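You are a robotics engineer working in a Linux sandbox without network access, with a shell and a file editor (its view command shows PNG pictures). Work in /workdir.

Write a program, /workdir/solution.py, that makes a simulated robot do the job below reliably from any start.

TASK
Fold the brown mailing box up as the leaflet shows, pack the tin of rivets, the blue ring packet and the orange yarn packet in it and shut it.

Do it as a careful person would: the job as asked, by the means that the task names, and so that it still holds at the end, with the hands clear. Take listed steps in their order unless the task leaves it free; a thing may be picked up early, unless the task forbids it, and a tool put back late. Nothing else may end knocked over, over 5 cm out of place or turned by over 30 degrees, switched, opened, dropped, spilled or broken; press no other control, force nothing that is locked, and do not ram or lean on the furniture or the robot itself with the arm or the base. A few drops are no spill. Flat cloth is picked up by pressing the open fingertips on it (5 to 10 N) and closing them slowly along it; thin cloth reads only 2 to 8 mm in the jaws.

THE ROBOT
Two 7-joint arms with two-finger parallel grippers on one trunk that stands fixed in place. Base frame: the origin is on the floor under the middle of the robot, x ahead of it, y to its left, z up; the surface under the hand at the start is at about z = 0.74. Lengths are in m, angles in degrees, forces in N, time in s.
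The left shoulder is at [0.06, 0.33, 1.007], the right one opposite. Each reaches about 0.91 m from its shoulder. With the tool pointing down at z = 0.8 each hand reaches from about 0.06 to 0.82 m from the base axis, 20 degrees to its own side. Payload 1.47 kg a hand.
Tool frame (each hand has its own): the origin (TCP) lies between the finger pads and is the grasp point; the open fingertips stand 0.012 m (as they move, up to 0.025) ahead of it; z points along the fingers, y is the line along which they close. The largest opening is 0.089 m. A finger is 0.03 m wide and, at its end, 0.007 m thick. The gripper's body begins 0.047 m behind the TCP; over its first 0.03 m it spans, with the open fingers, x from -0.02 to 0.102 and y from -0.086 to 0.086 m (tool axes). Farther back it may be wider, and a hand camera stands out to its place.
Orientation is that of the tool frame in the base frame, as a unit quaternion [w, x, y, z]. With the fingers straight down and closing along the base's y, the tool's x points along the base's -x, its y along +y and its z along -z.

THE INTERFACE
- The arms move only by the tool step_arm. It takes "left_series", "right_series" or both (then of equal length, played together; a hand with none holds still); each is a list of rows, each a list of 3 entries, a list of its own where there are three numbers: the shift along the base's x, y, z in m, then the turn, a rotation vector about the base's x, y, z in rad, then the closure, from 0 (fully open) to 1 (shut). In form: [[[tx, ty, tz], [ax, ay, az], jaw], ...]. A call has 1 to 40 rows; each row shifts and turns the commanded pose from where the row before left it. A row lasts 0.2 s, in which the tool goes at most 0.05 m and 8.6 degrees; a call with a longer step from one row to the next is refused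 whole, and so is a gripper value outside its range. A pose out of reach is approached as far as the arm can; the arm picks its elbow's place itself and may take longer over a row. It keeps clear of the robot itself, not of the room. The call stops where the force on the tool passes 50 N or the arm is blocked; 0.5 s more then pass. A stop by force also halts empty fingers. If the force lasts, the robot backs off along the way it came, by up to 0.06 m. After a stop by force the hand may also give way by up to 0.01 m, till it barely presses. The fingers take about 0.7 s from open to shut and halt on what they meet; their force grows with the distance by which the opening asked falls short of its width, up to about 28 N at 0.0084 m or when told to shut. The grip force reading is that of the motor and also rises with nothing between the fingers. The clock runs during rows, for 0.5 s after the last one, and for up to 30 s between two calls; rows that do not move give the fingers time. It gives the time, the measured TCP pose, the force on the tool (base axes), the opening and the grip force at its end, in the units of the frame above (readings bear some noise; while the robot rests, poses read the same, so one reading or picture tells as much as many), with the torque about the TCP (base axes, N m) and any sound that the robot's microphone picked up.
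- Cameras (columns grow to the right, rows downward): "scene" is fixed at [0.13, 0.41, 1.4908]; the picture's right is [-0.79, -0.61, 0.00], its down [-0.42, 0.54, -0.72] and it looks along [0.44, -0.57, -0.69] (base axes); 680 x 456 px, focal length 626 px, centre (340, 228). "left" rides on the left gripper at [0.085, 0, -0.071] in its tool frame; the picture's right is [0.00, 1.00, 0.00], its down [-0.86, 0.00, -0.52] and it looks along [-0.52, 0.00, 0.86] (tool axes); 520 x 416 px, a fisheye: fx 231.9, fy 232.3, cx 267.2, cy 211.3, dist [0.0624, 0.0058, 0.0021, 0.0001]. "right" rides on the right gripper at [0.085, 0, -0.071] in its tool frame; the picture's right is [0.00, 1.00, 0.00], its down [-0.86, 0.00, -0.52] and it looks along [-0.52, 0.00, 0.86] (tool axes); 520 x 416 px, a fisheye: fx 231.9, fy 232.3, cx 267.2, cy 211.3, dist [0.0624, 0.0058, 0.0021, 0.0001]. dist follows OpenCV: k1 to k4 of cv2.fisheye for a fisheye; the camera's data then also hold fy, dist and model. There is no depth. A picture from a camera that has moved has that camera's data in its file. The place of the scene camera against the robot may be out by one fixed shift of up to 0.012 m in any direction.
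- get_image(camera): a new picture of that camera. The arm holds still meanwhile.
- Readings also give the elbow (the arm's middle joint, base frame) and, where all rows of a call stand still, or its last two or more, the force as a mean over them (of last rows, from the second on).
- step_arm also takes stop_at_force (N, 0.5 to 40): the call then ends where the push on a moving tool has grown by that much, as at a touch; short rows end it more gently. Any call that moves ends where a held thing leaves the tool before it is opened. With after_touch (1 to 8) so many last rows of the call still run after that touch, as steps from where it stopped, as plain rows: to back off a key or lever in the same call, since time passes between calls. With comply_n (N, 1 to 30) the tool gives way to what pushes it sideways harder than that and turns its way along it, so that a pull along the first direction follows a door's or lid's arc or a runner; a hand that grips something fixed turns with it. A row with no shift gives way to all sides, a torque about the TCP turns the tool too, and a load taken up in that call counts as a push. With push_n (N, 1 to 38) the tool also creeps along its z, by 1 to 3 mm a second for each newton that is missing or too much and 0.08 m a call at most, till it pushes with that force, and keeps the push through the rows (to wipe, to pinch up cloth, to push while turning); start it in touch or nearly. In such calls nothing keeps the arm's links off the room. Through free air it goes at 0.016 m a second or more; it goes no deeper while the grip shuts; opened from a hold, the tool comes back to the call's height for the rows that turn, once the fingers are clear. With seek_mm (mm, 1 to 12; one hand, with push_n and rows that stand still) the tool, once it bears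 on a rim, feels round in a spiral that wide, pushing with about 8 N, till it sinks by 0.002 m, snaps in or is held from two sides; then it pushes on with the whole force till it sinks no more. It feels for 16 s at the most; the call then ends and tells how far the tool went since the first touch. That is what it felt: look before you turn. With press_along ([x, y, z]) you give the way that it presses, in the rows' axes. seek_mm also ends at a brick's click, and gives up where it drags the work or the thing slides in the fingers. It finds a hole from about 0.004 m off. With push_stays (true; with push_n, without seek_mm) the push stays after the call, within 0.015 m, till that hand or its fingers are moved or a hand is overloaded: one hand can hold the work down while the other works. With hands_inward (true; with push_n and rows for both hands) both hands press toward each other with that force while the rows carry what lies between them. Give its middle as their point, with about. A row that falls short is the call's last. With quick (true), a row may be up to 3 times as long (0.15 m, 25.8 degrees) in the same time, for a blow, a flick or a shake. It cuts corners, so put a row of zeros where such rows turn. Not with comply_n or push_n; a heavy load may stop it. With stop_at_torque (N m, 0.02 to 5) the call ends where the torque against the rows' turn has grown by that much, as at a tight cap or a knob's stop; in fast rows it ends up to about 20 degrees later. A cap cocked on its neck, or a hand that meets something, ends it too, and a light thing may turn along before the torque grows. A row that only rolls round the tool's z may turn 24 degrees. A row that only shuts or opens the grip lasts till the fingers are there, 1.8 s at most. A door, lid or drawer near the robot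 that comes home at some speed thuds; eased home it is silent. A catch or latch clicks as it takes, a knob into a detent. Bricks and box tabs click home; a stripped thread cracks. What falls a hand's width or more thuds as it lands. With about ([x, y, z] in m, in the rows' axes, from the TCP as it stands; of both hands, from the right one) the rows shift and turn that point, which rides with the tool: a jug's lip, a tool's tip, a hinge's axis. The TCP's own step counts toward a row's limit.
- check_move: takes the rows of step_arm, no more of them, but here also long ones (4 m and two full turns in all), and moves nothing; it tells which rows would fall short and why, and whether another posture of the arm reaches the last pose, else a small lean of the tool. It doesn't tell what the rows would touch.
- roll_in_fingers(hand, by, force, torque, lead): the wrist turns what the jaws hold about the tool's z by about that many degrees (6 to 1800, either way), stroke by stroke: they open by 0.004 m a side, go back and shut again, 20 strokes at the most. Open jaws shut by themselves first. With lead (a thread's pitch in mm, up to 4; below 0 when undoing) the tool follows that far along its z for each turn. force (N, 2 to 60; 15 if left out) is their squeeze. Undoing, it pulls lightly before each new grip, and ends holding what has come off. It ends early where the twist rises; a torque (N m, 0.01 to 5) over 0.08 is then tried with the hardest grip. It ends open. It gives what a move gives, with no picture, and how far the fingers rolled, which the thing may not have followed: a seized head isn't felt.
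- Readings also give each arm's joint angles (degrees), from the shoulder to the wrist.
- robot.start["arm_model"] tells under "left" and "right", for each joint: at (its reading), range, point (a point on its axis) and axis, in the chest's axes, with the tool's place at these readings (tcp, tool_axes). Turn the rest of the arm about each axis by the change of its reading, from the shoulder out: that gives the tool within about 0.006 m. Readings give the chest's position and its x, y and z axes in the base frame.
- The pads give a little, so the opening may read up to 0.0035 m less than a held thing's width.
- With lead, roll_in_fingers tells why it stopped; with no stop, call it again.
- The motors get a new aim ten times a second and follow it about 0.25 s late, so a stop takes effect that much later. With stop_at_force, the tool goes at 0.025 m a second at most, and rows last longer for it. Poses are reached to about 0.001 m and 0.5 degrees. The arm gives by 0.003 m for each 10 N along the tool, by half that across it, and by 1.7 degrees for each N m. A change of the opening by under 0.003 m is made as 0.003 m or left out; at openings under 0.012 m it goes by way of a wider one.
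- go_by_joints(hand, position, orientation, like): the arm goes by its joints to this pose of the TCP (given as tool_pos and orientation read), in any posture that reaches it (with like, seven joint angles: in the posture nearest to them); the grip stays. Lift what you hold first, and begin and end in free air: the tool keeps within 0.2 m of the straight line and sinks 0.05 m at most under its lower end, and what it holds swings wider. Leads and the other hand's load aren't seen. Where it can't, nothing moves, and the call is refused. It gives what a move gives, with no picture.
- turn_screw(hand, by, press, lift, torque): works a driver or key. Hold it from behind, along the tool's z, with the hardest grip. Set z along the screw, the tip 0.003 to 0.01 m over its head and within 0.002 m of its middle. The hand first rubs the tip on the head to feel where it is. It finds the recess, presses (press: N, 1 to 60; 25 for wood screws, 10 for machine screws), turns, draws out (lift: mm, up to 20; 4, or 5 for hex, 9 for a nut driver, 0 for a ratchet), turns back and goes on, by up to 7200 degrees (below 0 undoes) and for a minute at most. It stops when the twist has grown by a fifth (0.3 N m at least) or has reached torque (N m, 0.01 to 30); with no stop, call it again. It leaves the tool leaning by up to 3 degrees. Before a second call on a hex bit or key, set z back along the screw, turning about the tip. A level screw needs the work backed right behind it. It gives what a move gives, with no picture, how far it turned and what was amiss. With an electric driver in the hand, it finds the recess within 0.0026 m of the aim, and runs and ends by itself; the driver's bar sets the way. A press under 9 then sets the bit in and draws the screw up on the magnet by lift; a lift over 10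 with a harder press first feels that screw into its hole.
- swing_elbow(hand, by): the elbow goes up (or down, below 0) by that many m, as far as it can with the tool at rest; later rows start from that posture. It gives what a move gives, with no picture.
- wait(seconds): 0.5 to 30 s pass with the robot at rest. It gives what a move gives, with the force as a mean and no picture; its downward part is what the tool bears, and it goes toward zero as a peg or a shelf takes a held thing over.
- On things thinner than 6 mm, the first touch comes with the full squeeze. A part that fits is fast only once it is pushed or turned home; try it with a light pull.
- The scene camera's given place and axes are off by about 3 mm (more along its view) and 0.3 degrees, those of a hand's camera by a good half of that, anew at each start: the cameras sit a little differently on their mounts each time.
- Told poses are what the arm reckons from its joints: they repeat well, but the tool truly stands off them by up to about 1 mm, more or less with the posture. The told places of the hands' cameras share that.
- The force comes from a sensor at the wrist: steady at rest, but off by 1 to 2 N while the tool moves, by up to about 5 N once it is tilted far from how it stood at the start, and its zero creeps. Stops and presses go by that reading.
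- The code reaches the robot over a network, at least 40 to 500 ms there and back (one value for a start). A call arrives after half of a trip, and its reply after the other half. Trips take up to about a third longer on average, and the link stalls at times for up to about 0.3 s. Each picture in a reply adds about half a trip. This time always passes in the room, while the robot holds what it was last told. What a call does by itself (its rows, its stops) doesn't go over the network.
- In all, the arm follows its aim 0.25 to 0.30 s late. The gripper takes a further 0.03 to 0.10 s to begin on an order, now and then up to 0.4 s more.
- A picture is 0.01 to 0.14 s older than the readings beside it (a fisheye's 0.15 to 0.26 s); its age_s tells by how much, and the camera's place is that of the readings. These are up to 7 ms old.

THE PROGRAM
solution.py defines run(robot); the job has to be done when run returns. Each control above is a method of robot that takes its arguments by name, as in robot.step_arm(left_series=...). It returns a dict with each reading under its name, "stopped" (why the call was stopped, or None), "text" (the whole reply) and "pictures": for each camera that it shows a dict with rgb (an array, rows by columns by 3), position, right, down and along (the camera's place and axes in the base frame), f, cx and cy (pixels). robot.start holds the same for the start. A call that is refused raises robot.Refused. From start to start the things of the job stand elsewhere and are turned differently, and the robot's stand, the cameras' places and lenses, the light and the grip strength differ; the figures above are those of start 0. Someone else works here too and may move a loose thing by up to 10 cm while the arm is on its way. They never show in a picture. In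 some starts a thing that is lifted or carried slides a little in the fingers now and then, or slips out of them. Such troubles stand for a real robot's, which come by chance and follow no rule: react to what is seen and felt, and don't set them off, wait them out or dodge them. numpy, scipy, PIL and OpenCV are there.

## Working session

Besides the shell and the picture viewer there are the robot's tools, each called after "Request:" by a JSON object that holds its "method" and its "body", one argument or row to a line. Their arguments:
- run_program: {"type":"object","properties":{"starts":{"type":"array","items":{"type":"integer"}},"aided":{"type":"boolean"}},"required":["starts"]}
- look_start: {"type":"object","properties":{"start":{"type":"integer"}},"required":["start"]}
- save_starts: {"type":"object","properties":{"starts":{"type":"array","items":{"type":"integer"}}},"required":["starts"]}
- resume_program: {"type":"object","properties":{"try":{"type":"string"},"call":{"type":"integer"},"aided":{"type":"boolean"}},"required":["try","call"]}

Start 0 reads:
time: 0.0
left_tool_pos: [0.4901, 0.2122, 0.9734]
left_orientation: [0.001, 0.0, 1.0, -0.001]
left_wrist_force: [0.0, 0.0, 0.0]
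left_wrist_torque: [0.0, 0.0, 0.0]
left_finger_gap: 0.0887
left_finger_force: 0.1
left_joint angles: [105.2, -34.7, -76.2, 119.0, -35.1, 73.6, -137.1]
left_elbow: [0.15, 0.468, 1.2549]
right_tool_pos: [0.4571, -0.1824, 0.9733]
right_orientation: [0.0, 0.0, 1.0, 0.0]
right_wrist_force: [0.0, 0.0, 0.0]
right_wrist_torque: [0.0, 0.0, 0.0]
right_finger_gap: 0.0887
right_finger_force: 0.1
right_joint angles: [98.5, -29.1, -68.1, 124.1, -28.7, 70.1, -136.3]
right_elbow: [0.127, -0.4469, 1.273]
chest position: [0.0, -0.0003, 1.0068]
chest axes: [[1.0, 0.0004, 0.0], [-0.0004, 1.0, 0.0], [0.0, 0.0, 1.0]]
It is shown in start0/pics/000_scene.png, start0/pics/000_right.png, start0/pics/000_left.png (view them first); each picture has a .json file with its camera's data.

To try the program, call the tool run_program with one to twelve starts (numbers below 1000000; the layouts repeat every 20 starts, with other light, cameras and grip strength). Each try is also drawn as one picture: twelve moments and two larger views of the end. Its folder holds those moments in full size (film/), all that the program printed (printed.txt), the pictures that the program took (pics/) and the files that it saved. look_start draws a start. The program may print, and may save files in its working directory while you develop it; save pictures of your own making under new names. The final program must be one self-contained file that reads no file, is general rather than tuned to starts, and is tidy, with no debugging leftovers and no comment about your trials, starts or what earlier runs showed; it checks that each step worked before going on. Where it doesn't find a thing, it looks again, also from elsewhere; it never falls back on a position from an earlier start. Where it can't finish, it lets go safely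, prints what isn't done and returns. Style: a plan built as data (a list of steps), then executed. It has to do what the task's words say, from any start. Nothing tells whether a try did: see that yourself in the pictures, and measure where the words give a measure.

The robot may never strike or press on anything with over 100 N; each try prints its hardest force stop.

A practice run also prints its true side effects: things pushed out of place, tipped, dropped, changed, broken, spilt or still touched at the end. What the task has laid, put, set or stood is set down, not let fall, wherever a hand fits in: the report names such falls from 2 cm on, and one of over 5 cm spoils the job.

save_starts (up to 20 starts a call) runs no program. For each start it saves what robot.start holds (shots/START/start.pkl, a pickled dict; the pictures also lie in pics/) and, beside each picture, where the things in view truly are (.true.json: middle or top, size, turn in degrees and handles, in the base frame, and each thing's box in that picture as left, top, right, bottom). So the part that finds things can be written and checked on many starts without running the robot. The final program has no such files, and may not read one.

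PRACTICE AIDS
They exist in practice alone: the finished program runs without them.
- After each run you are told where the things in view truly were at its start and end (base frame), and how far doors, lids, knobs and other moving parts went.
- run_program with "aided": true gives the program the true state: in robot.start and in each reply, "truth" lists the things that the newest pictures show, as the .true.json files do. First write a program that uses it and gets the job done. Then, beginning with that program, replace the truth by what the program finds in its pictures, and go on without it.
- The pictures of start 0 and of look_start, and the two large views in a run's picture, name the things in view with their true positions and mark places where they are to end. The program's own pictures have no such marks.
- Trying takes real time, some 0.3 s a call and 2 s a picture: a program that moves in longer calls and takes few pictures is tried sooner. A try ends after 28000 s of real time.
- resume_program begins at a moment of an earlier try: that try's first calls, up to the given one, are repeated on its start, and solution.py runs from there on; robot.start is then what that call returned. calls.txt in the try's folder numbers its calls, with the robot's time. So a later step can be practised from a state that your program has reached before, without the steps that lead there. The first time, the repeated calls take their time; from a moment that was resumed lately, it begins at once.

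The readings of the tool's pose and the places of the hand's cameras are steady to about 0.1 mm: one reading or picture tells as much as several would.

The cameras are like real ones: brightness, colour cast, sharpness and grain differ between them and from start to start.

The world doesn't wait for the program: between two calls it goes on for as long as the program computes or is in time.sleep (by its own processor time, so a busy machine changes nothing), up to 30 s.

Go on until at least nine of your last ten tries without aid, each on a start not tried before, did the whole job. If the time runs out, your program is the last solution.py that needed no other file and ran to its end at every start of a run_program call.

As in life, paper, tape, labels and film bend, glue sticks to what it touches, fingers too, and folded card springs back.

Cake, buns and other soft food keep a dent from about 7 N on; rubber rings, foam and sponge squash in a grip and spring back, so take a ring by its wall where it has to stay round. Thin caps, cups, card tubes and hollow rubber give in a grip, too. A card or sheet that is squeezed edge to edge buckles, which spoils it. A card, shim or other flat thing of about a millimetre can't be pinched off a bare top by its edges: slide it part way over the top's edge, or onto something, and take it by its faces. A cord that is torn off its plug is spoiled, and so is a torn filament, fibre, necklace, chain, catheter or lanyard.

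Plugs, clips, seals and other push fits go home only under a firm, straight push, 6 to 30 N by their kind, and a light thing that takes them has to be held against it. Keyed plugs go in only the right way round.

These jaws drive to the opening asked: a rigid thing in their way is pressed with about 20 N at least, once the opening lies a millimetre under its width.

```bash
cd /workdir; ls -laR . | head -50; cat start0/pics/*.json; nproc; free -g; python3 -c "import cv2, numpy, scipy; print(cv2.__version__, numpy.__version__, scipy.__version__)"
```

```text
.:
total 16
drwxr-xr-x  4 agent agent 4096 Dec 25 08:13 .
drwxr-xr-x 22 root  root  4096 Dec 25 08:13 ..
drwxr-xr-x  2 agent agent 4096 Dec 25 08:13 pics
drwxr-xr-x  3 agent agent 4096 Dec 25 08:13 start0

./pics:
total 8
drwxr-xr-x 2 agent agent 4096 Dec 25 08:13 .
drwxr-xr-x 4 agent agent 4096 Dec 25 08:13 ..

./start0:
total 12
drwxr-xr-x 3 agent agent 4096 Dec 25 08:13 .
drwxr-xr-x 4 agent agent 4096 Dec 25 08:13 ..
drwxr-xr-x 2 agent agent 4096 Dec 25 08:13 pics

./start0/pics:
total 1048
drwxr-xr-x 2 agent agent   4096 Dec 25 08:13 .
drwxr-xr-x 3 agent agent   4096 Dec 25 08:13 ..
-rw-r--r-- 1 agent agent    269 Jan  1  1970 000_left.json
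-rw-r--r-- 1 agent agent 317146 Jan  1  1970 000_left.png
-rw-r--r-- 1 agent agent    272 Jan  1  1970 000_right.json
-rw-r--r-- 1 agent agent 291165 Jan  1  1970 000_right.png
-rw-r--r-- 1 agent agent    194 Jan  1  1970 000_scene.json
-rw-r--r-- 1 agent agent 437713 Jan  1  1970 000_scene.png
{"position": [0.4038, 0.2127, 1.044], "right": [-0.0006, 1.0, -0.0017], "down": [0.8554, 0.0013, 0.518], "along": [0.518, -0.0011, -0.8554], "f": 231.9, "cx": 267.2, "cy": 211.3, "fy": 232.3, "dist": [0.0624, 0.0058, 0.0021, 0.0001], "model": "fisheye", "age_s": 0.207}{"position": [0.3721, -0.1823, 1.0436], "right": [-0.0003, 1.0, 0.0007], "down": [0.8556, -0.0001, 0.5177], "along": [0.5177, 0.0008, -0.8556], "f": 231.9, "cx": 267.2, "cy": 211.3, "fy": 232.3, "dist": [0.0624, 0.0058, 0.0021, 0.0001], "model": "fisheye", "age_s": 0.224}{"position": [0.13, 0.41, 1.4908], "right": [-0.7899, -0.6132, 0.0], "down": [-0.4229, 0.5448, -0.7241], "along": [0.4441, -0.572, -0.6896], "f": 626.4, "cx": 340.0, "cy": 228.0, "age_s": 0.034}2
               total        used        free      shared  buff/cache   available
Mem:               3           0           3           0           0           3
Swap:              0           0           0
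4.12.0 2.3.5 1.16.1
```

View /workdir/start0/pics/000_scene.png

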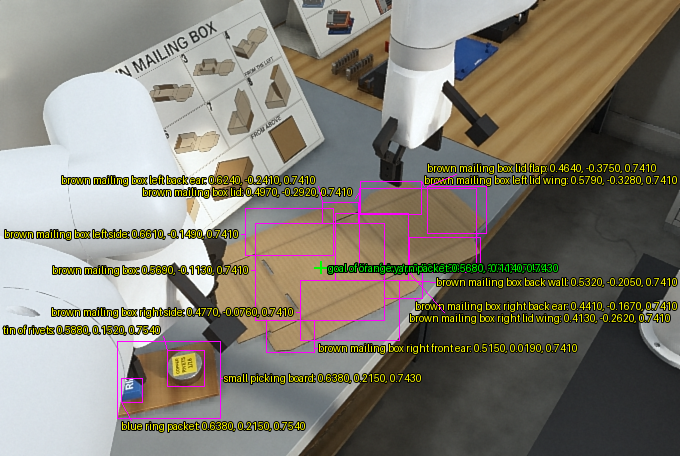

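View /workdir/start0/pics/000_left.png

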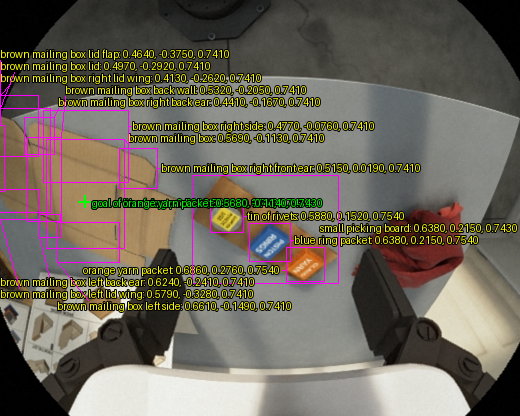

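View /workdir/start0/pics/000_right.png

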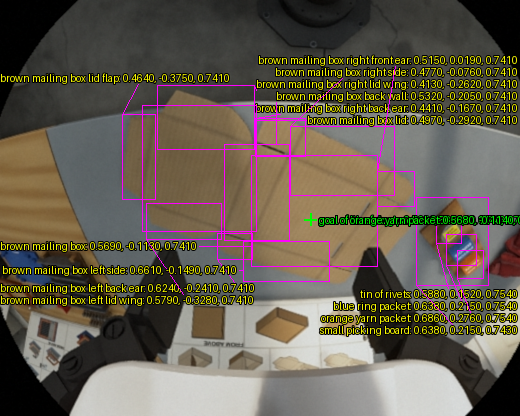

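Request:
{"method": "save_starts", "body": {
  "starts": [0,1,2,3,4,5,6,7,8,9,10,11,12,13,14,15,16,17,18,19]
}}

```text
shots/0: start.pkl, pics/000_scene.true.json, pics/000_right.true.json, pics/000_left.true.json
shots/1: start.pkl, pics/000_scene.true.json, pics/000_right.true.json, pics/000_left.true.json
shots/2: start.pkl, pics/000_scene.true.json, pics/000_right.true.json, pics/000_left.true.json
shots/3: start.pkl, pics/000_scene.true.json, pics/000_right.true.json, pics/000_left.true.json
shots/4: start.pkl, pics/000_scene.true.json, pics/000_right.true.json, pics/000_left.true.json
shots/5: start.pkl, pics/000_scene.true.json, pics/000_right.true.json, pics/000_left.true.json
shots/6: start.pkl, pics/000_scene.true.json, pics/000_right.true.json, pics/000_left.true.json
shots/7: start.pkl, pics/000_scene.true.json, pics/000_right.true.json, pics/000_left.true.json
shots/8: start.pkl, pics/000_scene.true.json, pics/000_right.true.json, pics/000_left.true.json
shots/9: start.pkl, pics/000_scene.true.json, pics/000_right.true.json, pics/000_left.true.json
shots/10: start.pkl, pics/000_scene.true.json, pics/000_right.true.json, pics/000_left.true.json
shots/11: start.pkl, pics/000_scene.true.json, pics/000_right.true.json, pics/000_left.true.json
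shots/12: start.pkl, pics/000_scene.true.json, pics/000_right.true.json, pics/000_left.true.json
shots/13: start.pkl, pics/000_scene.true.json, pics/000_right.true.json, pics/000_left.true.json
shots/14: start.pkl, pics/000_scene.true.json, pics/000_right.true.json, pics/000_left.true.json
shots/15: start.pkl, pics/000_scene.true.json, pics/000_right.true.json, pics/000_left.true.json
shots/16: start.pkl, pics/000_scene.true.json, pics/000_right.true.json, pics/000_left.true.json
shots/17: start.pkl, pics/000_scene.true.json, pics/000_right.true.json, pics/000_left.true.json
shots/18: start.pkl, pics/000_scene.true.json, pics/000_right.true.json, pics/000_left.true.json
shots/19: start.pkl, pics/000_scene.true.json, pics/000_right.true.json, pics/000_left.true.json
```

```bash
cd /workdir; ls -R shots/0; python3 -c "
import json,pickle
for c in ['scene','right','left']:
    d=json.load(open(f'shots/0/pics/000_{c}.true.json'))
    print(c); 
    if isinstance(d,list):
        for t in d: print(t)
    else: print(json.dumps(d))
s=pickle.load(open('shots/0/start.pkl','rb'))
for k,v in s.items():
    if k!='pictures': print(k,v)
print({k:{a:(b if a!='rgb' else b.shape) for a,b in v.items()} for k,v in s['pictures'].items()})
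"
```

```text
shots/0:
pics
start.pkl

shots/0/pics:
000_left.json
000_left.png
000_left.true.json
000_right.json
000_right.png
000_right.true.json
000_scene.json
000_scene.png
000_scene.true.json
scene
{"time_s": 0.0, "things": [{"name": "brown mailing box", "centre": [0.569, -0.113, 0.741], "size": [0.153, 0.153, 0.003], "yaw": 158.0, "tilt": 0, "foot_top_z": [0.74, 0.743], "box": [255, 223, 384, 320]}, {"name": "tin of rivets", "centre": [0.588, 0.152, 0.754], "size": [0.047, 0.047, 0.017], "yaw": -38.0, "tilt": 0, "foot_top_z": [0.746, 0.763], "box": [167, 350, 204, 386]}, {"name": "brown mailing box inside", "top": [0.568, -0.114, 0.743], "size": [0.126, 0.116], "yaw": 158.0}, {"name": "blue ring packet", "centre": [0.638, 0.215, 0.754], "size": [0.052, 0.04, 0.017], "yaw": -38.0, "tilt": 0, "foot_top_z": [0.746, 0.763], "box": [121, 378, 142, 402]}, {"name": "orange yarn packet", "centre": [0.686, 0.276, 0.754], "size": [0.048, 0.042, 0.017], "yaw": -38.0, "tilt": 0, "foot_top_z": [0.746, 0.763]}, {"name": "brown mailing box right back ear", "centre": [0.441, -0.167, 0.741], "handles": [[0.437, -0.187, 0.741]], "moves": "turns", "axis": [-0.93, 0.37, 0.0], "pivot": [0.449, -0.143, 0.741], "now": 0.0, "shut_open": [90.0, 0.0], "box": [384, 269, 422, 298]}, {"name": "brown mailing box back wall", "centre": [0.532, -0.205, 0.741], "moves": "turns", "axis": [-0.93, 0.37, 0.0], "pivot": [0.541, -0.184, 0.741], "now": -0.0, "shut_open": [90.0, 0.0], "box": [335, 213, 408, 280]}, {"name": "brown mailing box right lid wing", "centre": [0.413, -0.262, 0.741], "handles": [[0.399, -0.267, 0.741]], "moves": "turns", "axis": [0.37, 0.93, 0.0], "pivot": [0.43, -0.265, 0.741], "now": 0.0, "shut_open": [90.0, 0.0], "box": [409, 237, 480, 272]}, {"name": "brown mailing box right side",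 "centre": [0.477, -0.076, 0.741], "moves": "turns", "axis": [0.37, 0.93, 0.0], "pivot": [0.498, -0.084, 0.741], "now": 0.0, "shut_open": [90.0, 0.0], "box": [300, 280, 399, 340]}, {"name": "brown mailing box lid", "centre": [0.497, -0.292, 0.741], "moves": "turns", "axis": [-0.93, 0.37, 0.0], "pivot": [0.524, -0.225, 0.741], "now": 0.0, "shut_open": [90.0, 0.0], "box": [359, 188, 476, 267]}, {"name": "small picking board", "centre": [0.638, 0.215, 0.743], "size": [0.09, 0.24, 0.006], "yaw": -38.0, "tilt": 0, "foot_top_z": [0.74, 0.746], "box": [117, 341, 220, 418]}, {"name": "brown mailing box left back ear", "centre": [0.624, -0.241, 0.741], "handles": [[0.609, -0.255, 0.741]], "moves": "turns", "axis": [-0.93, 0.37, 0.0], "pivot": [0.634, -0.218, 0.741], "now": 0.0, "shut_open": [90.0, 0.0], "box": [322, 202, 358, 223]}, {"name": "brown mailing box left lid wing", "centre": [0.579, -0.328, 0.741], "handles": [[0.586, -0.342, 0.741]], "moves": "turns", "axis": [-0.37, -0.93, 0.0], "pivot": [0.564, -0.319, 0.741], "now": 0.0, "shut_open": [90.0, 0.0], "box": [360, 181, 421, 214]}, {"name": "brown mailing box lid flap", "centre": [0.464, -0.375, 0.741], "handles": [[0.46, -0.385, 0.741]], "moves": "turns", "axis": [-0.93, 0.37, 0.0], "pivot": [0.471, -0.358, 0.741], "now": 0.0, "shut_open": [90.0, 0.0], "box": [427, 186, 486, 233]}, {"name": "brown mailing box right front ear", "centre": [0.515, 0.019, 0.741], "handles": [[0.527, 0.038, 0.741]], "moves": "turns", "axis": [0.93, -0.37, 0.0], "pivot": [0.504, -0.008, 0.741], "now": -0.0, "shut_open": [90.0, 0.0], "box": [266, 320, 314, 352]}, {"name": "brown mailing box left side", "centre": [0.661, -0.149, 0.741], "moves": "turns", "axis": [-0.37, -0.93, 0.0], "pivot": [0.64, -0.141, 0.741], "now": -0.0, "shut_open": [90.0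, 0.0], "box": [245, 208, 333, 255]}]}
right
{"time_s": 0.0, "things": [{"name": "brown mailing box", "centre": [0.569, -0.113, 0.741], "size": [0.153, 0.153, 0.003], "yaw": 158.0, "tilt": 0, "foot_top_z": [0.74, 0.743], "box": [251, 155, 377, 266]}, {"name": "tin of rivets", "centre": [0.588, 0.152, 0.754], "size": [0.047, 0.047, 0.017], "yaw": -38.0, "tilt": 0, "foot_top_z": [0.746, 0.763], "box": [436, 217, 461, 243]}, {"name": "brown mailing box inside", "top": [0.568, -0.114, 0.743], "size": [0.126, 0.116], "yaw": 158.0}, {"name": "blue ring packet", "centre": [0.638, 0.215, 0.754], "size": [0.052, 0.04, 0.017], "yaw": -38.0, "tilt": 0, "foot_top_z": [0.746, 0.763], "box": [446, 234, 476, 265]}, {"name": "orange yarn packet", "centre": [0.686, 0.276, 0.754], "size": [0.048, 0.042, 0.017], "yaw": -38.0, "tilt": 0, "foot_top_z": [0.746, 0.763], "box": [457, 250, 483, 278]}, {"name": "brown mailing box right back ear", "centre": [0.441, -0.167, 0.741], "handles": [[0.437, -0.187, 0.741]], "moves": "turns", "axis": [-0.93, 0.37, 0.0], "pivot": [0.449, -0.143, 0.741], "now": 0.0, "shut_open": [90.0, 0.0], "box": [255, 118, 305, 156]}, {"name": "brown mailing box back wall", "centre": [0.532, -0.205, 0.741], "moves": "turns", "axis": [-0.93, 0.37, 0.0], "pivot": [0.541, -0.184, 0.741], "now": -0.0, "shut_open": [90.0, 0.0], "box": [224, 144, 289, 240]}, {"name": "brown mailing box right lid wing", "centre": [0.413, -0.262, 0.741], "handles": [[0.399, -0.267, 0.741]], "moves": "turns", "axis": [0.37, 0.93, 0.0], "pivot": [0.43, -0.265, 0.741], "now": 0.0, "shut_open": [90.0, 0.0], "box": [157, 85, 254, 149]}, {"name": "brown mailing box right side", "centre": [0.477, -0.076, 0.741], "moves": "turns", "axis": [0.37, 0.93, 0.0], "pivot": [0.498, -0.084, 0.741], "now": 0.0, "shut_open":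 [90.0, 0.0], "box": [290, 126, 394, 195]}, {"name": "brown mailing box lid", "centre": [0.497, -0.292, 0.741], "moves": "turns", "axis": [-0.93, 0.37, 0.0], "pivot": [0.524, -0.225, 0.741], "now": 0.0, "shut_open": [90.0, 0.0], "box": [142, 105, 256, 231]}, {"name": "small picking board", "centre": [0.638, 0.215, 0.743], "size": [0.09, 0.24, 0.006], "yaw": -38.0, "tilt": 0, "foot_top_z": [0.74, 0.746], "box": [416, 197, 488, 285]}, {"name": "brown mailing box left back ear", "centre": [0.624, -0.241, 0.741], "handles": [[0.609, -0.255, 0.741]], "moves": "turns", "axis": [-0.93, 0.37, 0.0], "pivot": [0.634, -0.218, 0.741], "now": 0.0, "shut_open": [90.0, 0.0], "box": [217, 233, 252, 259]}, {"name": "brown mailing box left lid wing", "centre": [0.579, -0.328, 0.741], "handles": [[0.586, -0.342, 0.741]], "moves": "turns", "axis": [-0.37, -0.93, 0.0], "pivot": [0.564, -0.319, 0.741], "now": 0.0, "shut_open": [90.0, 0.0], "box": [146, 203, 221, 239]}, {"name": "brown mailing box lid flap", "centre": [0.464, -0.375, 0.741], "handles": [[0.46, -0.385, 0.741]], "moves": "turns", "axis": [-0.93, 0.37, 0.0], "pivot": [0.471, -0.358, 0.741], "now": 0.0, "shut_open": [90.0, 0.0], "box": [122, 114, 155, 199]}, {"name": "brown mailing box right front ear", "centre": [0.515, 0.019, 0.741], "handles": [[0.527, 0.038, 0.741]], "moves": "turns", "axis": [0.93, -0.37, 0.0], "pivot": [0.504, -0.008, 0.741], "now": -0.0, "shut_open": [90.0, 0.0], "box": [377, 171, 414, 206]}, {"name": "brown mailing box left side", "centre": [0.661, -0.149, 0.741], "moves": "turns", "axis": [-0.37, -0.93, 0.0], "pivot": [0.64, -0.141, 0.741], "now": -0.0, "shut_open": [90.0, 0.0], "box": [243, 241, 329, 281]}]}
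left
{"time_s": 0.0, "things": [{"name": "brown mailing box", "centre": [0.569, -0.113, 0.741], "size": [0.153, 0.153, 0.003], "yaw": 158.0, "tilt": 0, "foot_top_z": [0.74, 0.743], "box": [46, 139, 124, 248]}, {"name": "tin of rivets", "centre": [0.588, 0.152, 0.754], "size": [0.047, 0.047, 0.017], "yaw": -38.0, "tilt": 0, "foot_top_z": [0.746, 0.763], "box": [210, 199, 243, 232]}, {"name": "brown mailing box inside", "top": [0.568, -0.114, 0.743], "size": [0.126, 0.116], "yaw": 158.0}, {"name": "blue ring packet", "centre": [0.638, 0.215, 0.754], "size": [0.052, 0.04, 0.017], "yaw": -38.0, "tilt": 0, "foot_top_z": [0.746, 0.763], "box": [249, 223, 290, 261]}, {"name": "orange yarn packet", "centre": [0.686, 0.276, 0.754], "size": [0.048, 0.042, 0.017], "yaw": -38.0, "tilt": 0, "foot_top_z": [0.746, 0.763], "box": [286, 247, 324, 281]}, {"name": "brown mailing box right back ear", "centre": [0.441, -0.167, 0.741], "handles": [[0.437, -0.187, 0.741]], "moves": "turns", "axis": [-0.93, 0.37, 0.0], "pivot": [0.449, -0.143, 0.741], "now": 0.0, "shut_open": [90.0, 0.0], "box": [24, 117, 54, 154]}, {"name": "brown mailing box back wall", "centre": [0.532, -0.205, 0.741], "moves": "turns", "axis": [-0.93, 0.37, 0.0], "pivot": [0.541, -0.184, 0.741], "now": -0.0, "shut_open": [90.0, 0.0], "box": [27, 137, 61, 221]}, {"name": "brown mailing box right lid wing", "centre": [0.413, -0.262, 0.741], "handles": [[0.399, -0.267, 0.741]], "moves": "turns", "axis": [0.37, 0.93, 0.0], "pivot": [0.43, -0.265, 0.741], "now": 0.0, "shut_open": [90.0, 0.0], "box": [-17, 95, 38, 156]}, {"name": "brown mailing box right side", "centre": [0.477, -0.076, 0.741], "moves": "turns", "axis": [0.37, 0.93, 0.0], "pivot": [0.498, -0.084, 0.741], "now": 0.0, "shut_open": [90.0, 0.0], "box": [43, 110, 128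, 182]}, {"name": "brown mailing box lid", "centre": [0.497, -0.292, 0.741], "moves": "turns", "axis": [-0.93, 0.37, 0.0], "pivot": [0.524, -0.225, 0.741], "now": 0.0, "shut_open": [90.0, 0.0], "box": [-21, 108, 50, 212]}, {"name": "small picking board", "centre": [0.638, 0.215, 0.743], "size": [0.09, 0.24, 0.006], "yaw": -38.0, "tilt": 0, "foot_top_z": [0.74, 0.746], "box": [192, 175, 338, 283]}, {"name": "brown mailing box left back ear", "centre": [0.624, -0.241, 0.741], "handles": [[0.609, -0.255, 0.741]], "moves": "turns", "axis": [-0.93, 0.37, 0.0], "pivot": [0.634, -0.218, 0.741], "now": 0.0, "shut_open": [90.0, 0.0], "box": [39, 214, 60, 237]}, {"name": "brown mailing box left lid wing", "centre": [0.579, -0.328, 0.741], "handles": [[0.586, -0.342, 0.741]], "moves": "turns", "axis": [-0.37, -0.93, 0.0], "pivot": [0.564, -0.319, 0.741], "now": 0.0, "shut_open": [90.0, 0.0], "box": [-1, 189, 39, 219]}, {"name": "brown mailing box lid flap", "centre": [0.464, -0.375, 0.741], "handles": [[0.46, -0.385, 0.741]], "moves": "turns", "axis": [-0.93, 0.37, 0.0], "pivot": [0.471, -0.358, 0.741], "now": 0.0, "shut_open": [90.0, 0.0], "box": [-20, 125, 4, 191]}, {"name": "brown mailing box right front ear", "centre": [0.515, 0.019, 0.741], "handles": [[0.527, 0.038, 0.741]], "moves": "turns", "axis": [0.93, -0.37, 0.0], "pivot": [0.504, -0.008, 0.741], "now": -0.0, "shut_open": [90.0, 0.0], "box": [119, 148, 157, 188]}, {"name": "brown mailing box left side", "centre": [0.661, -0.149, 0.741], "moves": "turns", "axis": [-0.37, -0.93, 0.0], "pivot": [0.64, -0.141, 0.741], "now": -0.0, "shut_open": [90.0, 0.0], "box": [57, 222, 119, 262]}]}
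stopped None
text time: 0.0
left_tool_pos: [0.4901, 0.2122, 0.9734]
left_orientation: [0.001, 0.0, 1.0, -0.001]
left_wrist_force: [0.0, 0.0, 0.0]
left_wrist_torque: [0.0, 0.0, 0.0]
left_finger_gap: 0.0887
left_finger_force: 0.1
left_joint angles: [105.2, -34.7, -76.2, 119.0, -35.1, 73.6, -137.1]
left_elbow: [0.15, 0.468, 1.2549]
right_tool_pos: [0.4571, -0.1824, 0.9733]
right_orientation: [0.0, 0.0, 1.0, 0.0]
right_wrist_force: [0.0, 0.0, 0.0]
right_wrist_torque: [0.0, 0.0, 0.0]
right_finger_gap: 0.0887
right_finger_force: 0.1
right_joint angles: [98.5, -29.1, -68.1, 124.1, -28.7, 70.1, -136.3]
right_elbow: [0.127, -0.4469, 1.273]
chest position: [0.0, -0.0003, 1.0068]
chest axes: [[1.0, 0.0004, 0.0], [-0.0004, 1.0, 0.0], [0.0, 0.0, 1.0]]
time 0.0
left_tool_pos [0.4901, 0.2122, 0.9734]
left_orientation [0.001, 0.0, 1.0, -0.001]
left_wrist_force [0.0, 0.0, 0.0]
left_wrist_torque [0.0, 0.0, 0.0]
left_finger_gap 0.0887
left_finger_force 0.1
left_joint angles [105.2, -34.7, -76.2, 119.0, -35.1, 73.6, -137.1]
left_elbow [0.15, 0.468, 1.2549]
right_tool_pos [0.4571, -0.1824, 0.9733]
right_orientation [0.0, 0.0, 1.0, 0.0]
right_wrist_force [0.0, 0.0, 0.0]
right_wrist_torque [0.0, 0.0, 0.0]
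right_finger_gap 0.0887
right_finger_force 0.1
right_joint angles [98.5, -29.1, -68.1, 124.1, -28.7, 70.1, -136.3]
right_elbow [0.127, -0.4469, 1.273]
chest position [0.0, -0.0003, 1.0068]
chest axes [[1.0, 0.0004, 0.0], [-0.0004, 1.0, 0.0], [0.0, 0.0, 1.0]]
arm_model {'left': {'at': [105.18, -34.68, -76.21, 118.97, -35.09, 73.64, -137.07], 'range': [[-175.0, 175.0], [-116.0, 118.0], [-175.0, 175.0], [-3.0, 181.0], [-175.0, 175.0], [-95.0, 178.0], [-175.0, 175.0]], 'point': [[0.06, 0.33, 0.0], [0.06, 0.33, 0.0], [0.1036, 0.4909, 0.2409], [0.1502, 0.4676, 0.2481], [0.4343, 0.2643, 0.2131], [0.4343, 0.2643, 0.2131], [0.4901, 0.2123, 0.1163]], 'axis': [[0.0, 0.0, -1.0], [0.9651, -0.2618, 0.0], [-0.149, -0.5491, -0.8223], [0.4391, 0.7084, -0.5526], [-0.703, 0.6539, 0.2796], [0.6809, 0.7324, -0.0008], [-0.001, 0.0021, 1.0]], 'slides': [False, False, False, False, False, False, False], 'tcp': [0.4902, 0.212, -0.0335], 'tool_axes': [[-1.0, -0.0003, -0.001], [-0.0003, 1.0, -0.0021], [0.001, -0.0021, -1.0]]}, 'right': {'at': [98.49, -29.08, -68.11, 124.12, -28.68, 70.09, -136.3], 'range': [[-175.0, 175.0], [-116.0, 118.0], [-175.0, 175.0], [-3.0, 181.0], [-175.0, 175.0], [-95.0, 178.0], [-175.0, 175.0]], 'point': [[0.06, -0.33, 0.0], [0.06, -0.33, 0.0], [0.081, -0.4709, 0.2561], [0.1267, -0.4468, 0.2656], [0.4019, -0.2351, 0.213], [0.4019, -0.2351, 0.213], [0.4569, -0.1826, 0.1161]], 'axis': [[0.0, 0.0, 1.0], [-0.9891, -0.1476, 0.0], [0.0717, -0.4808, 0.8739], [-0.4884, 0.747, 0.4511], [0.6798, 0.6498, -0.3401], [-0.6911, 0.7228, -0.0004], [0.0005, 0.0, -1.0]], 'slides': [False, False, False, False, False, False, False], 'tcp': [0.457, -0.1826, -0.0337], 'tool_axes': [[-1.0, -0.0004, -0.0005], [-0.0004, 1.0, 0.0], [0.0005, 0.0, -1.0]]}}
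{'scene': {'position': array([0.13  , 0.41  , 1.4908]), 'right': array([-0.7899, -0.6132,  0.    ]), 'down': array([-0.4229,  0.5448, -0.7241]), 'along': array([ 0.4441, -0.572 , -0.6896]), 'f': 626.4, 'cx': 340.0, 'cy': 228.0, 'age_s': 0.034, 'rgb': (456, 680, 3)}, 'right': {'position': array([ 0.3721, -0.1823,  1.0436]), 'right': array([-3.e-04,  1.e+00,  7.e-04]), 'down': array([ 8.556e-01, -1.000e-04,  5.177e-01]), 'along': array([ 5.177e-01,  8.000e-04, -8.556e-01]), 'f': 231.9, 'cx': 267.2, 'cy': 211.3, 'fy': 232.3, 'dist': array([0.0624, 0.0058, 0.0021, 0.0001]), 'model': 'fisheye', 'age_s': 0.224, 'rgb': (416, 520, 3)}, 'left': {'position': array([0.4038, 0.2127, 1.044 ]), 'right': array([-6.0e-04,  1.0e+00, -1.7e-03]), 'down': array([0.8554, 0.0013, 0.518 ]), 'along': array([ 0.518 , -0.0011, -0.8554]), 'f': 231.9, 'cx': 267.2, 'cy': 211.3, 'fy': 232.3, 'dist': array([0.0624, 0.0058, 0.0021, 0.0001]), 'model': 'fisheye', 'age_s': 0.207, 'rgb': (416, 520, 3)}}
```

```bash
cd /workdir; cat > tools_m.py <<'E'
import pickle, numpy as np, cv2
from PIL import Image
def load(i): return pickle.load(open(f'shots/{i}/start.pkl','rb'))
def montage(ims, cols, scale=1.0):
    ims=[cv2.resize(i,None,fx=scale,fy=scale,interpolation=cv2.INTER_AREA if scale<1 else cv2.INTER_CUBIC) for i in ims]
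    h=max(i.shape[0] for i in ims); w=max(i.shape[1] for i in ims)
    rows=(len(ims)+cols-1)//cols
    M=np.zeros((rows*h,cols*w,3),np.uint8)
    for k,i in enumerate(ims):
        M[(k//cols)*h:(k//cols)*h+i.shape[0],(k%cols)*w:(k%cols)*w+i.shape[1]]=i
    return M
E
mkdir -p v; python3 -c "
from tools_m import *
Image.fromarray(montage([load(i)['pictures']['scene']['rgb'] for i in range(20)],4,0.7)).save('v/scenes.png')
Image.fromarray(montage([load(0)['pictures']['scene']['rgb']],1,2.5)).save('v/s0.png')
import json
for i in range(20):
    T={}
    for c in ['scene','right','left']:
        for t in json.load(open(f'shots/{i}/pics/000_{c}.true.json'))['things']: T[t['name']]=t
    b=T['brown mailing box']
    print(i,b['centre'],b['size'],b['yaw'],T['brown mailing box inside']['size'])
    for n,t in T.items():
        if 'mailing' not in n: print('     ',n,t.get('centre'),t.get('size'),t.get('yaw'))
"
```

```text
0 [0.569, -0.113, 0.741] [0.153, 0.153, 0.003] 158.0 [0.126, 0.116]
      tin of rivets [0.588, 0.152, 0.754] [0.047, 0.047, 0.017] -38.0
      blue ring packet [0.638, 0.215, 0.754] [0.052, 0.04, 0.017] -38.0
      orange yarn packet [0.686, 0.276, 0.754] [0.048, 0.042, 0.017] -38.0
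      small picking board [0.638, 0.215, 0.743] [0.09, 0.24, 0.006] -38.0
1 [0.467, -0.189, 0.741] [0.153, 0.153, 0.003] -151.0 [0.126, 0.116]
      tin of rivets [0.511, 0.229, 0.754] [0.047, 0.047, 0.017] 139.0
      blue ring packet [0.459, 0.168, 0.754] [0.052, 0.04, 0.017] 139.0
      orange yarn packet [0.408, 0.109, 0.754] [0.048, 0.042, 0.017] 139.0
      small picking board [0.459, 0.168, 0.743] [0.09, 0.24, 0.006] 139.0
      red club t-shirt [0.511, 0.428, 0.77] None None
2 [0.471, -0.219, 0.741] [0.153, 0.153, 0.003] 163.0 [0.126, 0.116]
      tin of rivets [0.347, 0.158, 0.754] [0.047, 0.047, 0.017] -112.0
      blue ring packet [0.421, 0.128, 0.754] [0.052, 0.04, 0.017] -112.0
      orange yarn packet [0.493, 0.099, 0.754] [0.048, 0.042, 0.017] -112.0
      small picking board [0.421, 0.128, 0.743] [0.09, 0.24, 0.006] -112.0
      red club t-shirt [0.511, 0.378, 0.77] None None
3 [0.424, -0.256, 0.741] [0.153, 0.153, 0.003] -177.0 [0.126, 0.116]
      tin of rivets [0.501, 0.041, 0.754] [0.047, 0.047, 0.017] -88.0
      blue ring packet [0.581, 0.045, 0.754] [0.052, 0.04, 0.017] -88.0
      orange yarn packet [0.659, 0.048, 0.754] [0.048, 0.042, 0.017] -88.0
      small picking board [0.581, 0.045, 0.743] [0.09, 0.24, 0.006] -88.0
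      red club t-shirt [0.511, 0.328, 0.77] None None
4 [0.665, -0.262, 0.741] [0.153, 0.153, 0.003] -173.0 [0.126, 0.116]
      tin of rivets [0.517, 0.032, 0.754] [0.047, 0.047, 0.017] -40.0
      blue ring packet [0.569, 0.093, 0.754] [0.052, 0.04, 0.017] -40.0
      orange yarn packet [0.619, 0.153, 0.754] [0.048, 0.042, 0.017] -40.0
      small picking board [0.569, 0.093, 0.743] [0.09, 0.24, 0.006] -40.0
      red club t-shirt [0.661, 0.428, 0.77] None None
5 [0.414, -0.255, 0.741] [0.153, 0.153, 0.003] 148.0 [0.126, 0.116]
      tin of rivets [0.385, 0.101, 0.754] [0.047, 0.047, 0.017] -116.0
      blue ring packet [0.456, 0.066, 0.754] [0.052, 0.04, 0.017] -116.0
      orange yarn packet [0.527, 0.032, 0.754] [0.048, 0.042, 0.017] -116.0
      small picking board [0.456, 0.066, 0.743] [0.09, 0.24, 0.006] -116.0
      red club t-shirt [0.511, 0.328, 0.77] None None
6 [0.542, -0.166, 0.742] [0.153, 0.153, 0.003] -129.0 [0.126, 0.116]
      tin of rivets [0.642, 0.21, 0.754] [0.047, 0.047, 0.017] 73.0
      blue ring packet [0.565, 0.233, 0.754] [0.052, 0.04, 0.017] 73.0
      orange yarn packet [0.491, 0.256, 0.754] [0.048, 0.042, 0.017] 73.0
      small picking board [0.565, 0.233, 0.743] [0.09, 0.24, 0.006] 73.0
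7 [0.41, -0.202, 0.741] [0.153, 0.153, 0.003] 147.0 [0.126, 0.116]
      tin of rivets [0.501, 0.096, 0.754] [0.047, 0.047, 0.017] 36.0
      blue ring packet [0.454, 0.16, 0.754] [0.052, 0.04, 0.017] 36.0
      orange yarn packet [0.407, 0.223, 0.754] [0.048, 0.042, 0.017] 36.0
      small picking board [0.454, 0.16, 0.743] [0.09, 0.24, 0.006] 36.0
8 [0.619, -0.349, 0.741] [0.153, 0.153, 0.003] -176.0 [0.126, 0.116]
      tin of rivets [0.646, 0.077, 0.754] [0.047, 0.047, 0.017] 95.0
      blue ring packet [0.567, 0.071, 0.754] [0.052, 0.04, 0.017] 95.0
      orange yarn packet [0.489, 0.064, 0.754] [0.048, 0.042, 0.017] 95.0
      small picking board [0.567, 0.071, 0.743] [0.09, 0.24, 0.006] 95.0
      red club t-shirt [0.611, 0.328, 0.77] None None
9 [0.402, -0.054, 0.741] [0.153, 0.153, 0.003] 178.0 [0.126, 0.116]
      tin of rivets [0.366, 0.262, 0.754] [0.047, 0.047, 0.017] -78.0
      blue ring packet [0.444, 0.278, 0.754] [0.052, 0.04, 0.017] -78.0
      orange yarn packet [0.521, 0.294, 0.754] [0.048, 0.042, 0.017] -78.0
      box folding leaflet [0.702, -0.088, 0.873] [0.42, 0.193, 0.265] -94.0
      small picking board [0.444, 0.278, 0.743] [0.09, 0.24, 0.006] -78.0
10 [0.481, -0.214, 0.741] [0.153, 0.153, 0.003] -169.0 [0.126, 0.116]
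      tin of rivets [0.548, 0.124, 0.754] [0.047, 0.047, 0.017] 78.0
      blue ring packet [0.47, 0.141, 0.754] [0.052, 0.04, 0.017] 78.0
      orange yarn packet [0.394, 0.157, 0.754] [0.048, 0.042, 0.017] 78.0
      small picking board [0.47, 0.141, 0.743] [0.09, 0.24, 0.006] 78.0
11 [0.524, -0.074, 0.741] [0.153, 0.153, 0.003] 146.0 [0.126, 0.116]
      tin of rivets [0.67, 0.235, 0.754] [0.047, 0.047, 0.017] 72.0
      blue ring packet [0.594, 0.26, 0.754] [0.052, 0.04, 0.017] 72.0
      orange yarn packet [0.52, 0.284, 0.754] [0.048, 0.042, 0.017] 72.0
12 [0.461, -0.075, 0.741] [0.153, 0.153, 0.003] 178.0 [0.126, 0.116]
      tin of rivets [0.507, 0.317, 0.754] [0.047, 0.047, 0.017] 151.0
      blue ring packet [0.467, 0.248, 0.754] [0.052, 0.04, 0.017] 151.0
      orange yarn packet [0.429, 0.18, 0.754] [0.048, 0.042, 0.017] 151.0
13 [0.576, -0.316, 0.741] [0.153, 0.153, 0.003] 175.0 [0.126, 0.116]
      tin of rivets [0.632, 0.195, 0.754] [0.047, 0.047, 0.017] 145.0
      blue ring packet [0.586, 0.129, 0.754] [0.052, 0.04, 0.017] 145.0
      orange yarn packet [0.542, 0.065, 0.754] [0.048, 0.042, 0.017] 145.0
      small picking board [0.586, 0.129, 0.743] [0.09, 0.24, 0.006] 145.0
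      red club t-shirt [0.611, 0.378, 0.77] None None
14 [0.496, -0.154, 0.741] [0.153, 0.153, 0.003] -180.0 [0.126, 0.116]
      tin of rivets [0.502, 0.196, 0.754] [0.047, 0.047, 0.017] -89.0
      blue ring packet [0.582, 0.197, 0.754] [0.052, 0.04, 0.017] -89.0
      orange yarn packet [0.66, 0.198, 0.754] [0.048, 0.042, 0.017] -89.0
15 [0.416, -0.178, 0.741] [0.153, 0.153, 0.003] 148.0 [0.126, 0.116]
      tin of rivets [0.42, 0.246, 0.754] [0.047, 0.047, 0.017] 146.0
      blue ring packet [0.376, 0.179, 0.754] [0.052, 0.04, 0.017] 146.0
      orange yarn packet [0.333, 0.114, 0.754] [0.048, 0.042, 0.017] 146.0
      small picking board [0.376, 0.179, 0.743] [0.09, 0.24, 0.006] 146.0
16 [0.503, -0.243, 0.741] [0.153, 0.153, 0.003] -169.0 [0.126, 0.116]
      tin of rivets [0.588, 0.115, 0.754] [0.047, 0.047, 0.017] 99.0
      blue ring packet [0.509, 0.102, 0.754] [0.052, 0.04, 0.017] 99.0
      orange yarn packet [0.432, 0.09, 0.754] [0.048, 0.042, 0.017] 99.0
17 [0.561, -0.275, 0.741] [0.153, 0.153, 0.003] -159.0 [0.126, 0.116]
      tin of rivets [0.52, 0.025, 0.754] [0.047, 0.047, 0.017] -8.0
      blue ring packet [0.531, 0.104, 0.754] [0.052, 0.04, 0.017] -8.0
      orange yarn packet [0.541, 0.182, 0.754] [0.048, 0.042, 0.017] -8.0
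      small picking board [0.531, 0.104, 0.743] [0.09, 0.24, 0.006] -8.0
18 [0.623, -0.187, 0.741] [0.153, 0.153, 0.003] 169.0 [0.126, 0.116]
      tin of rivets [0.613, 0.102, 0.754] [0.047, 0.047, 0.017] 77.0
      blue ring packet [0.535, 0.12, 0.754] [0.052, 0.04, 0.017] 77.0
      orange yarn packet [0.459, 0.138, 0.754] [0.048, 0.042, 0.017] 77.0
      small picking board [0.535, 0.12, 0.743] [0.09, 0.24, 0.006] 77.0
      red club t-shirt [0.561, 0.378, 0.77] None None
19 [0.511, -0.177, 0.741] [0.153, 0.153, 0.003] -179.0 [0.126, 0.116]
      tin of rivets [0.555, 0.134, 0.754] [0.047, 0.047, 0.017] -97.0
      blue ring packet [0.634, 0.124, 0.754] [0.052, 0.04, 0.017] -97.0
      orange yarn packet [0.712, 0.114, 0.754] [0.048, 0.042, 0.017] -97.0
      small picking board [0.634, 0.124, 0.743] [0.09, 0.24, 0.006] -97.0
      red club t-shirt [0.611, 0.478, 0.77] None None
```

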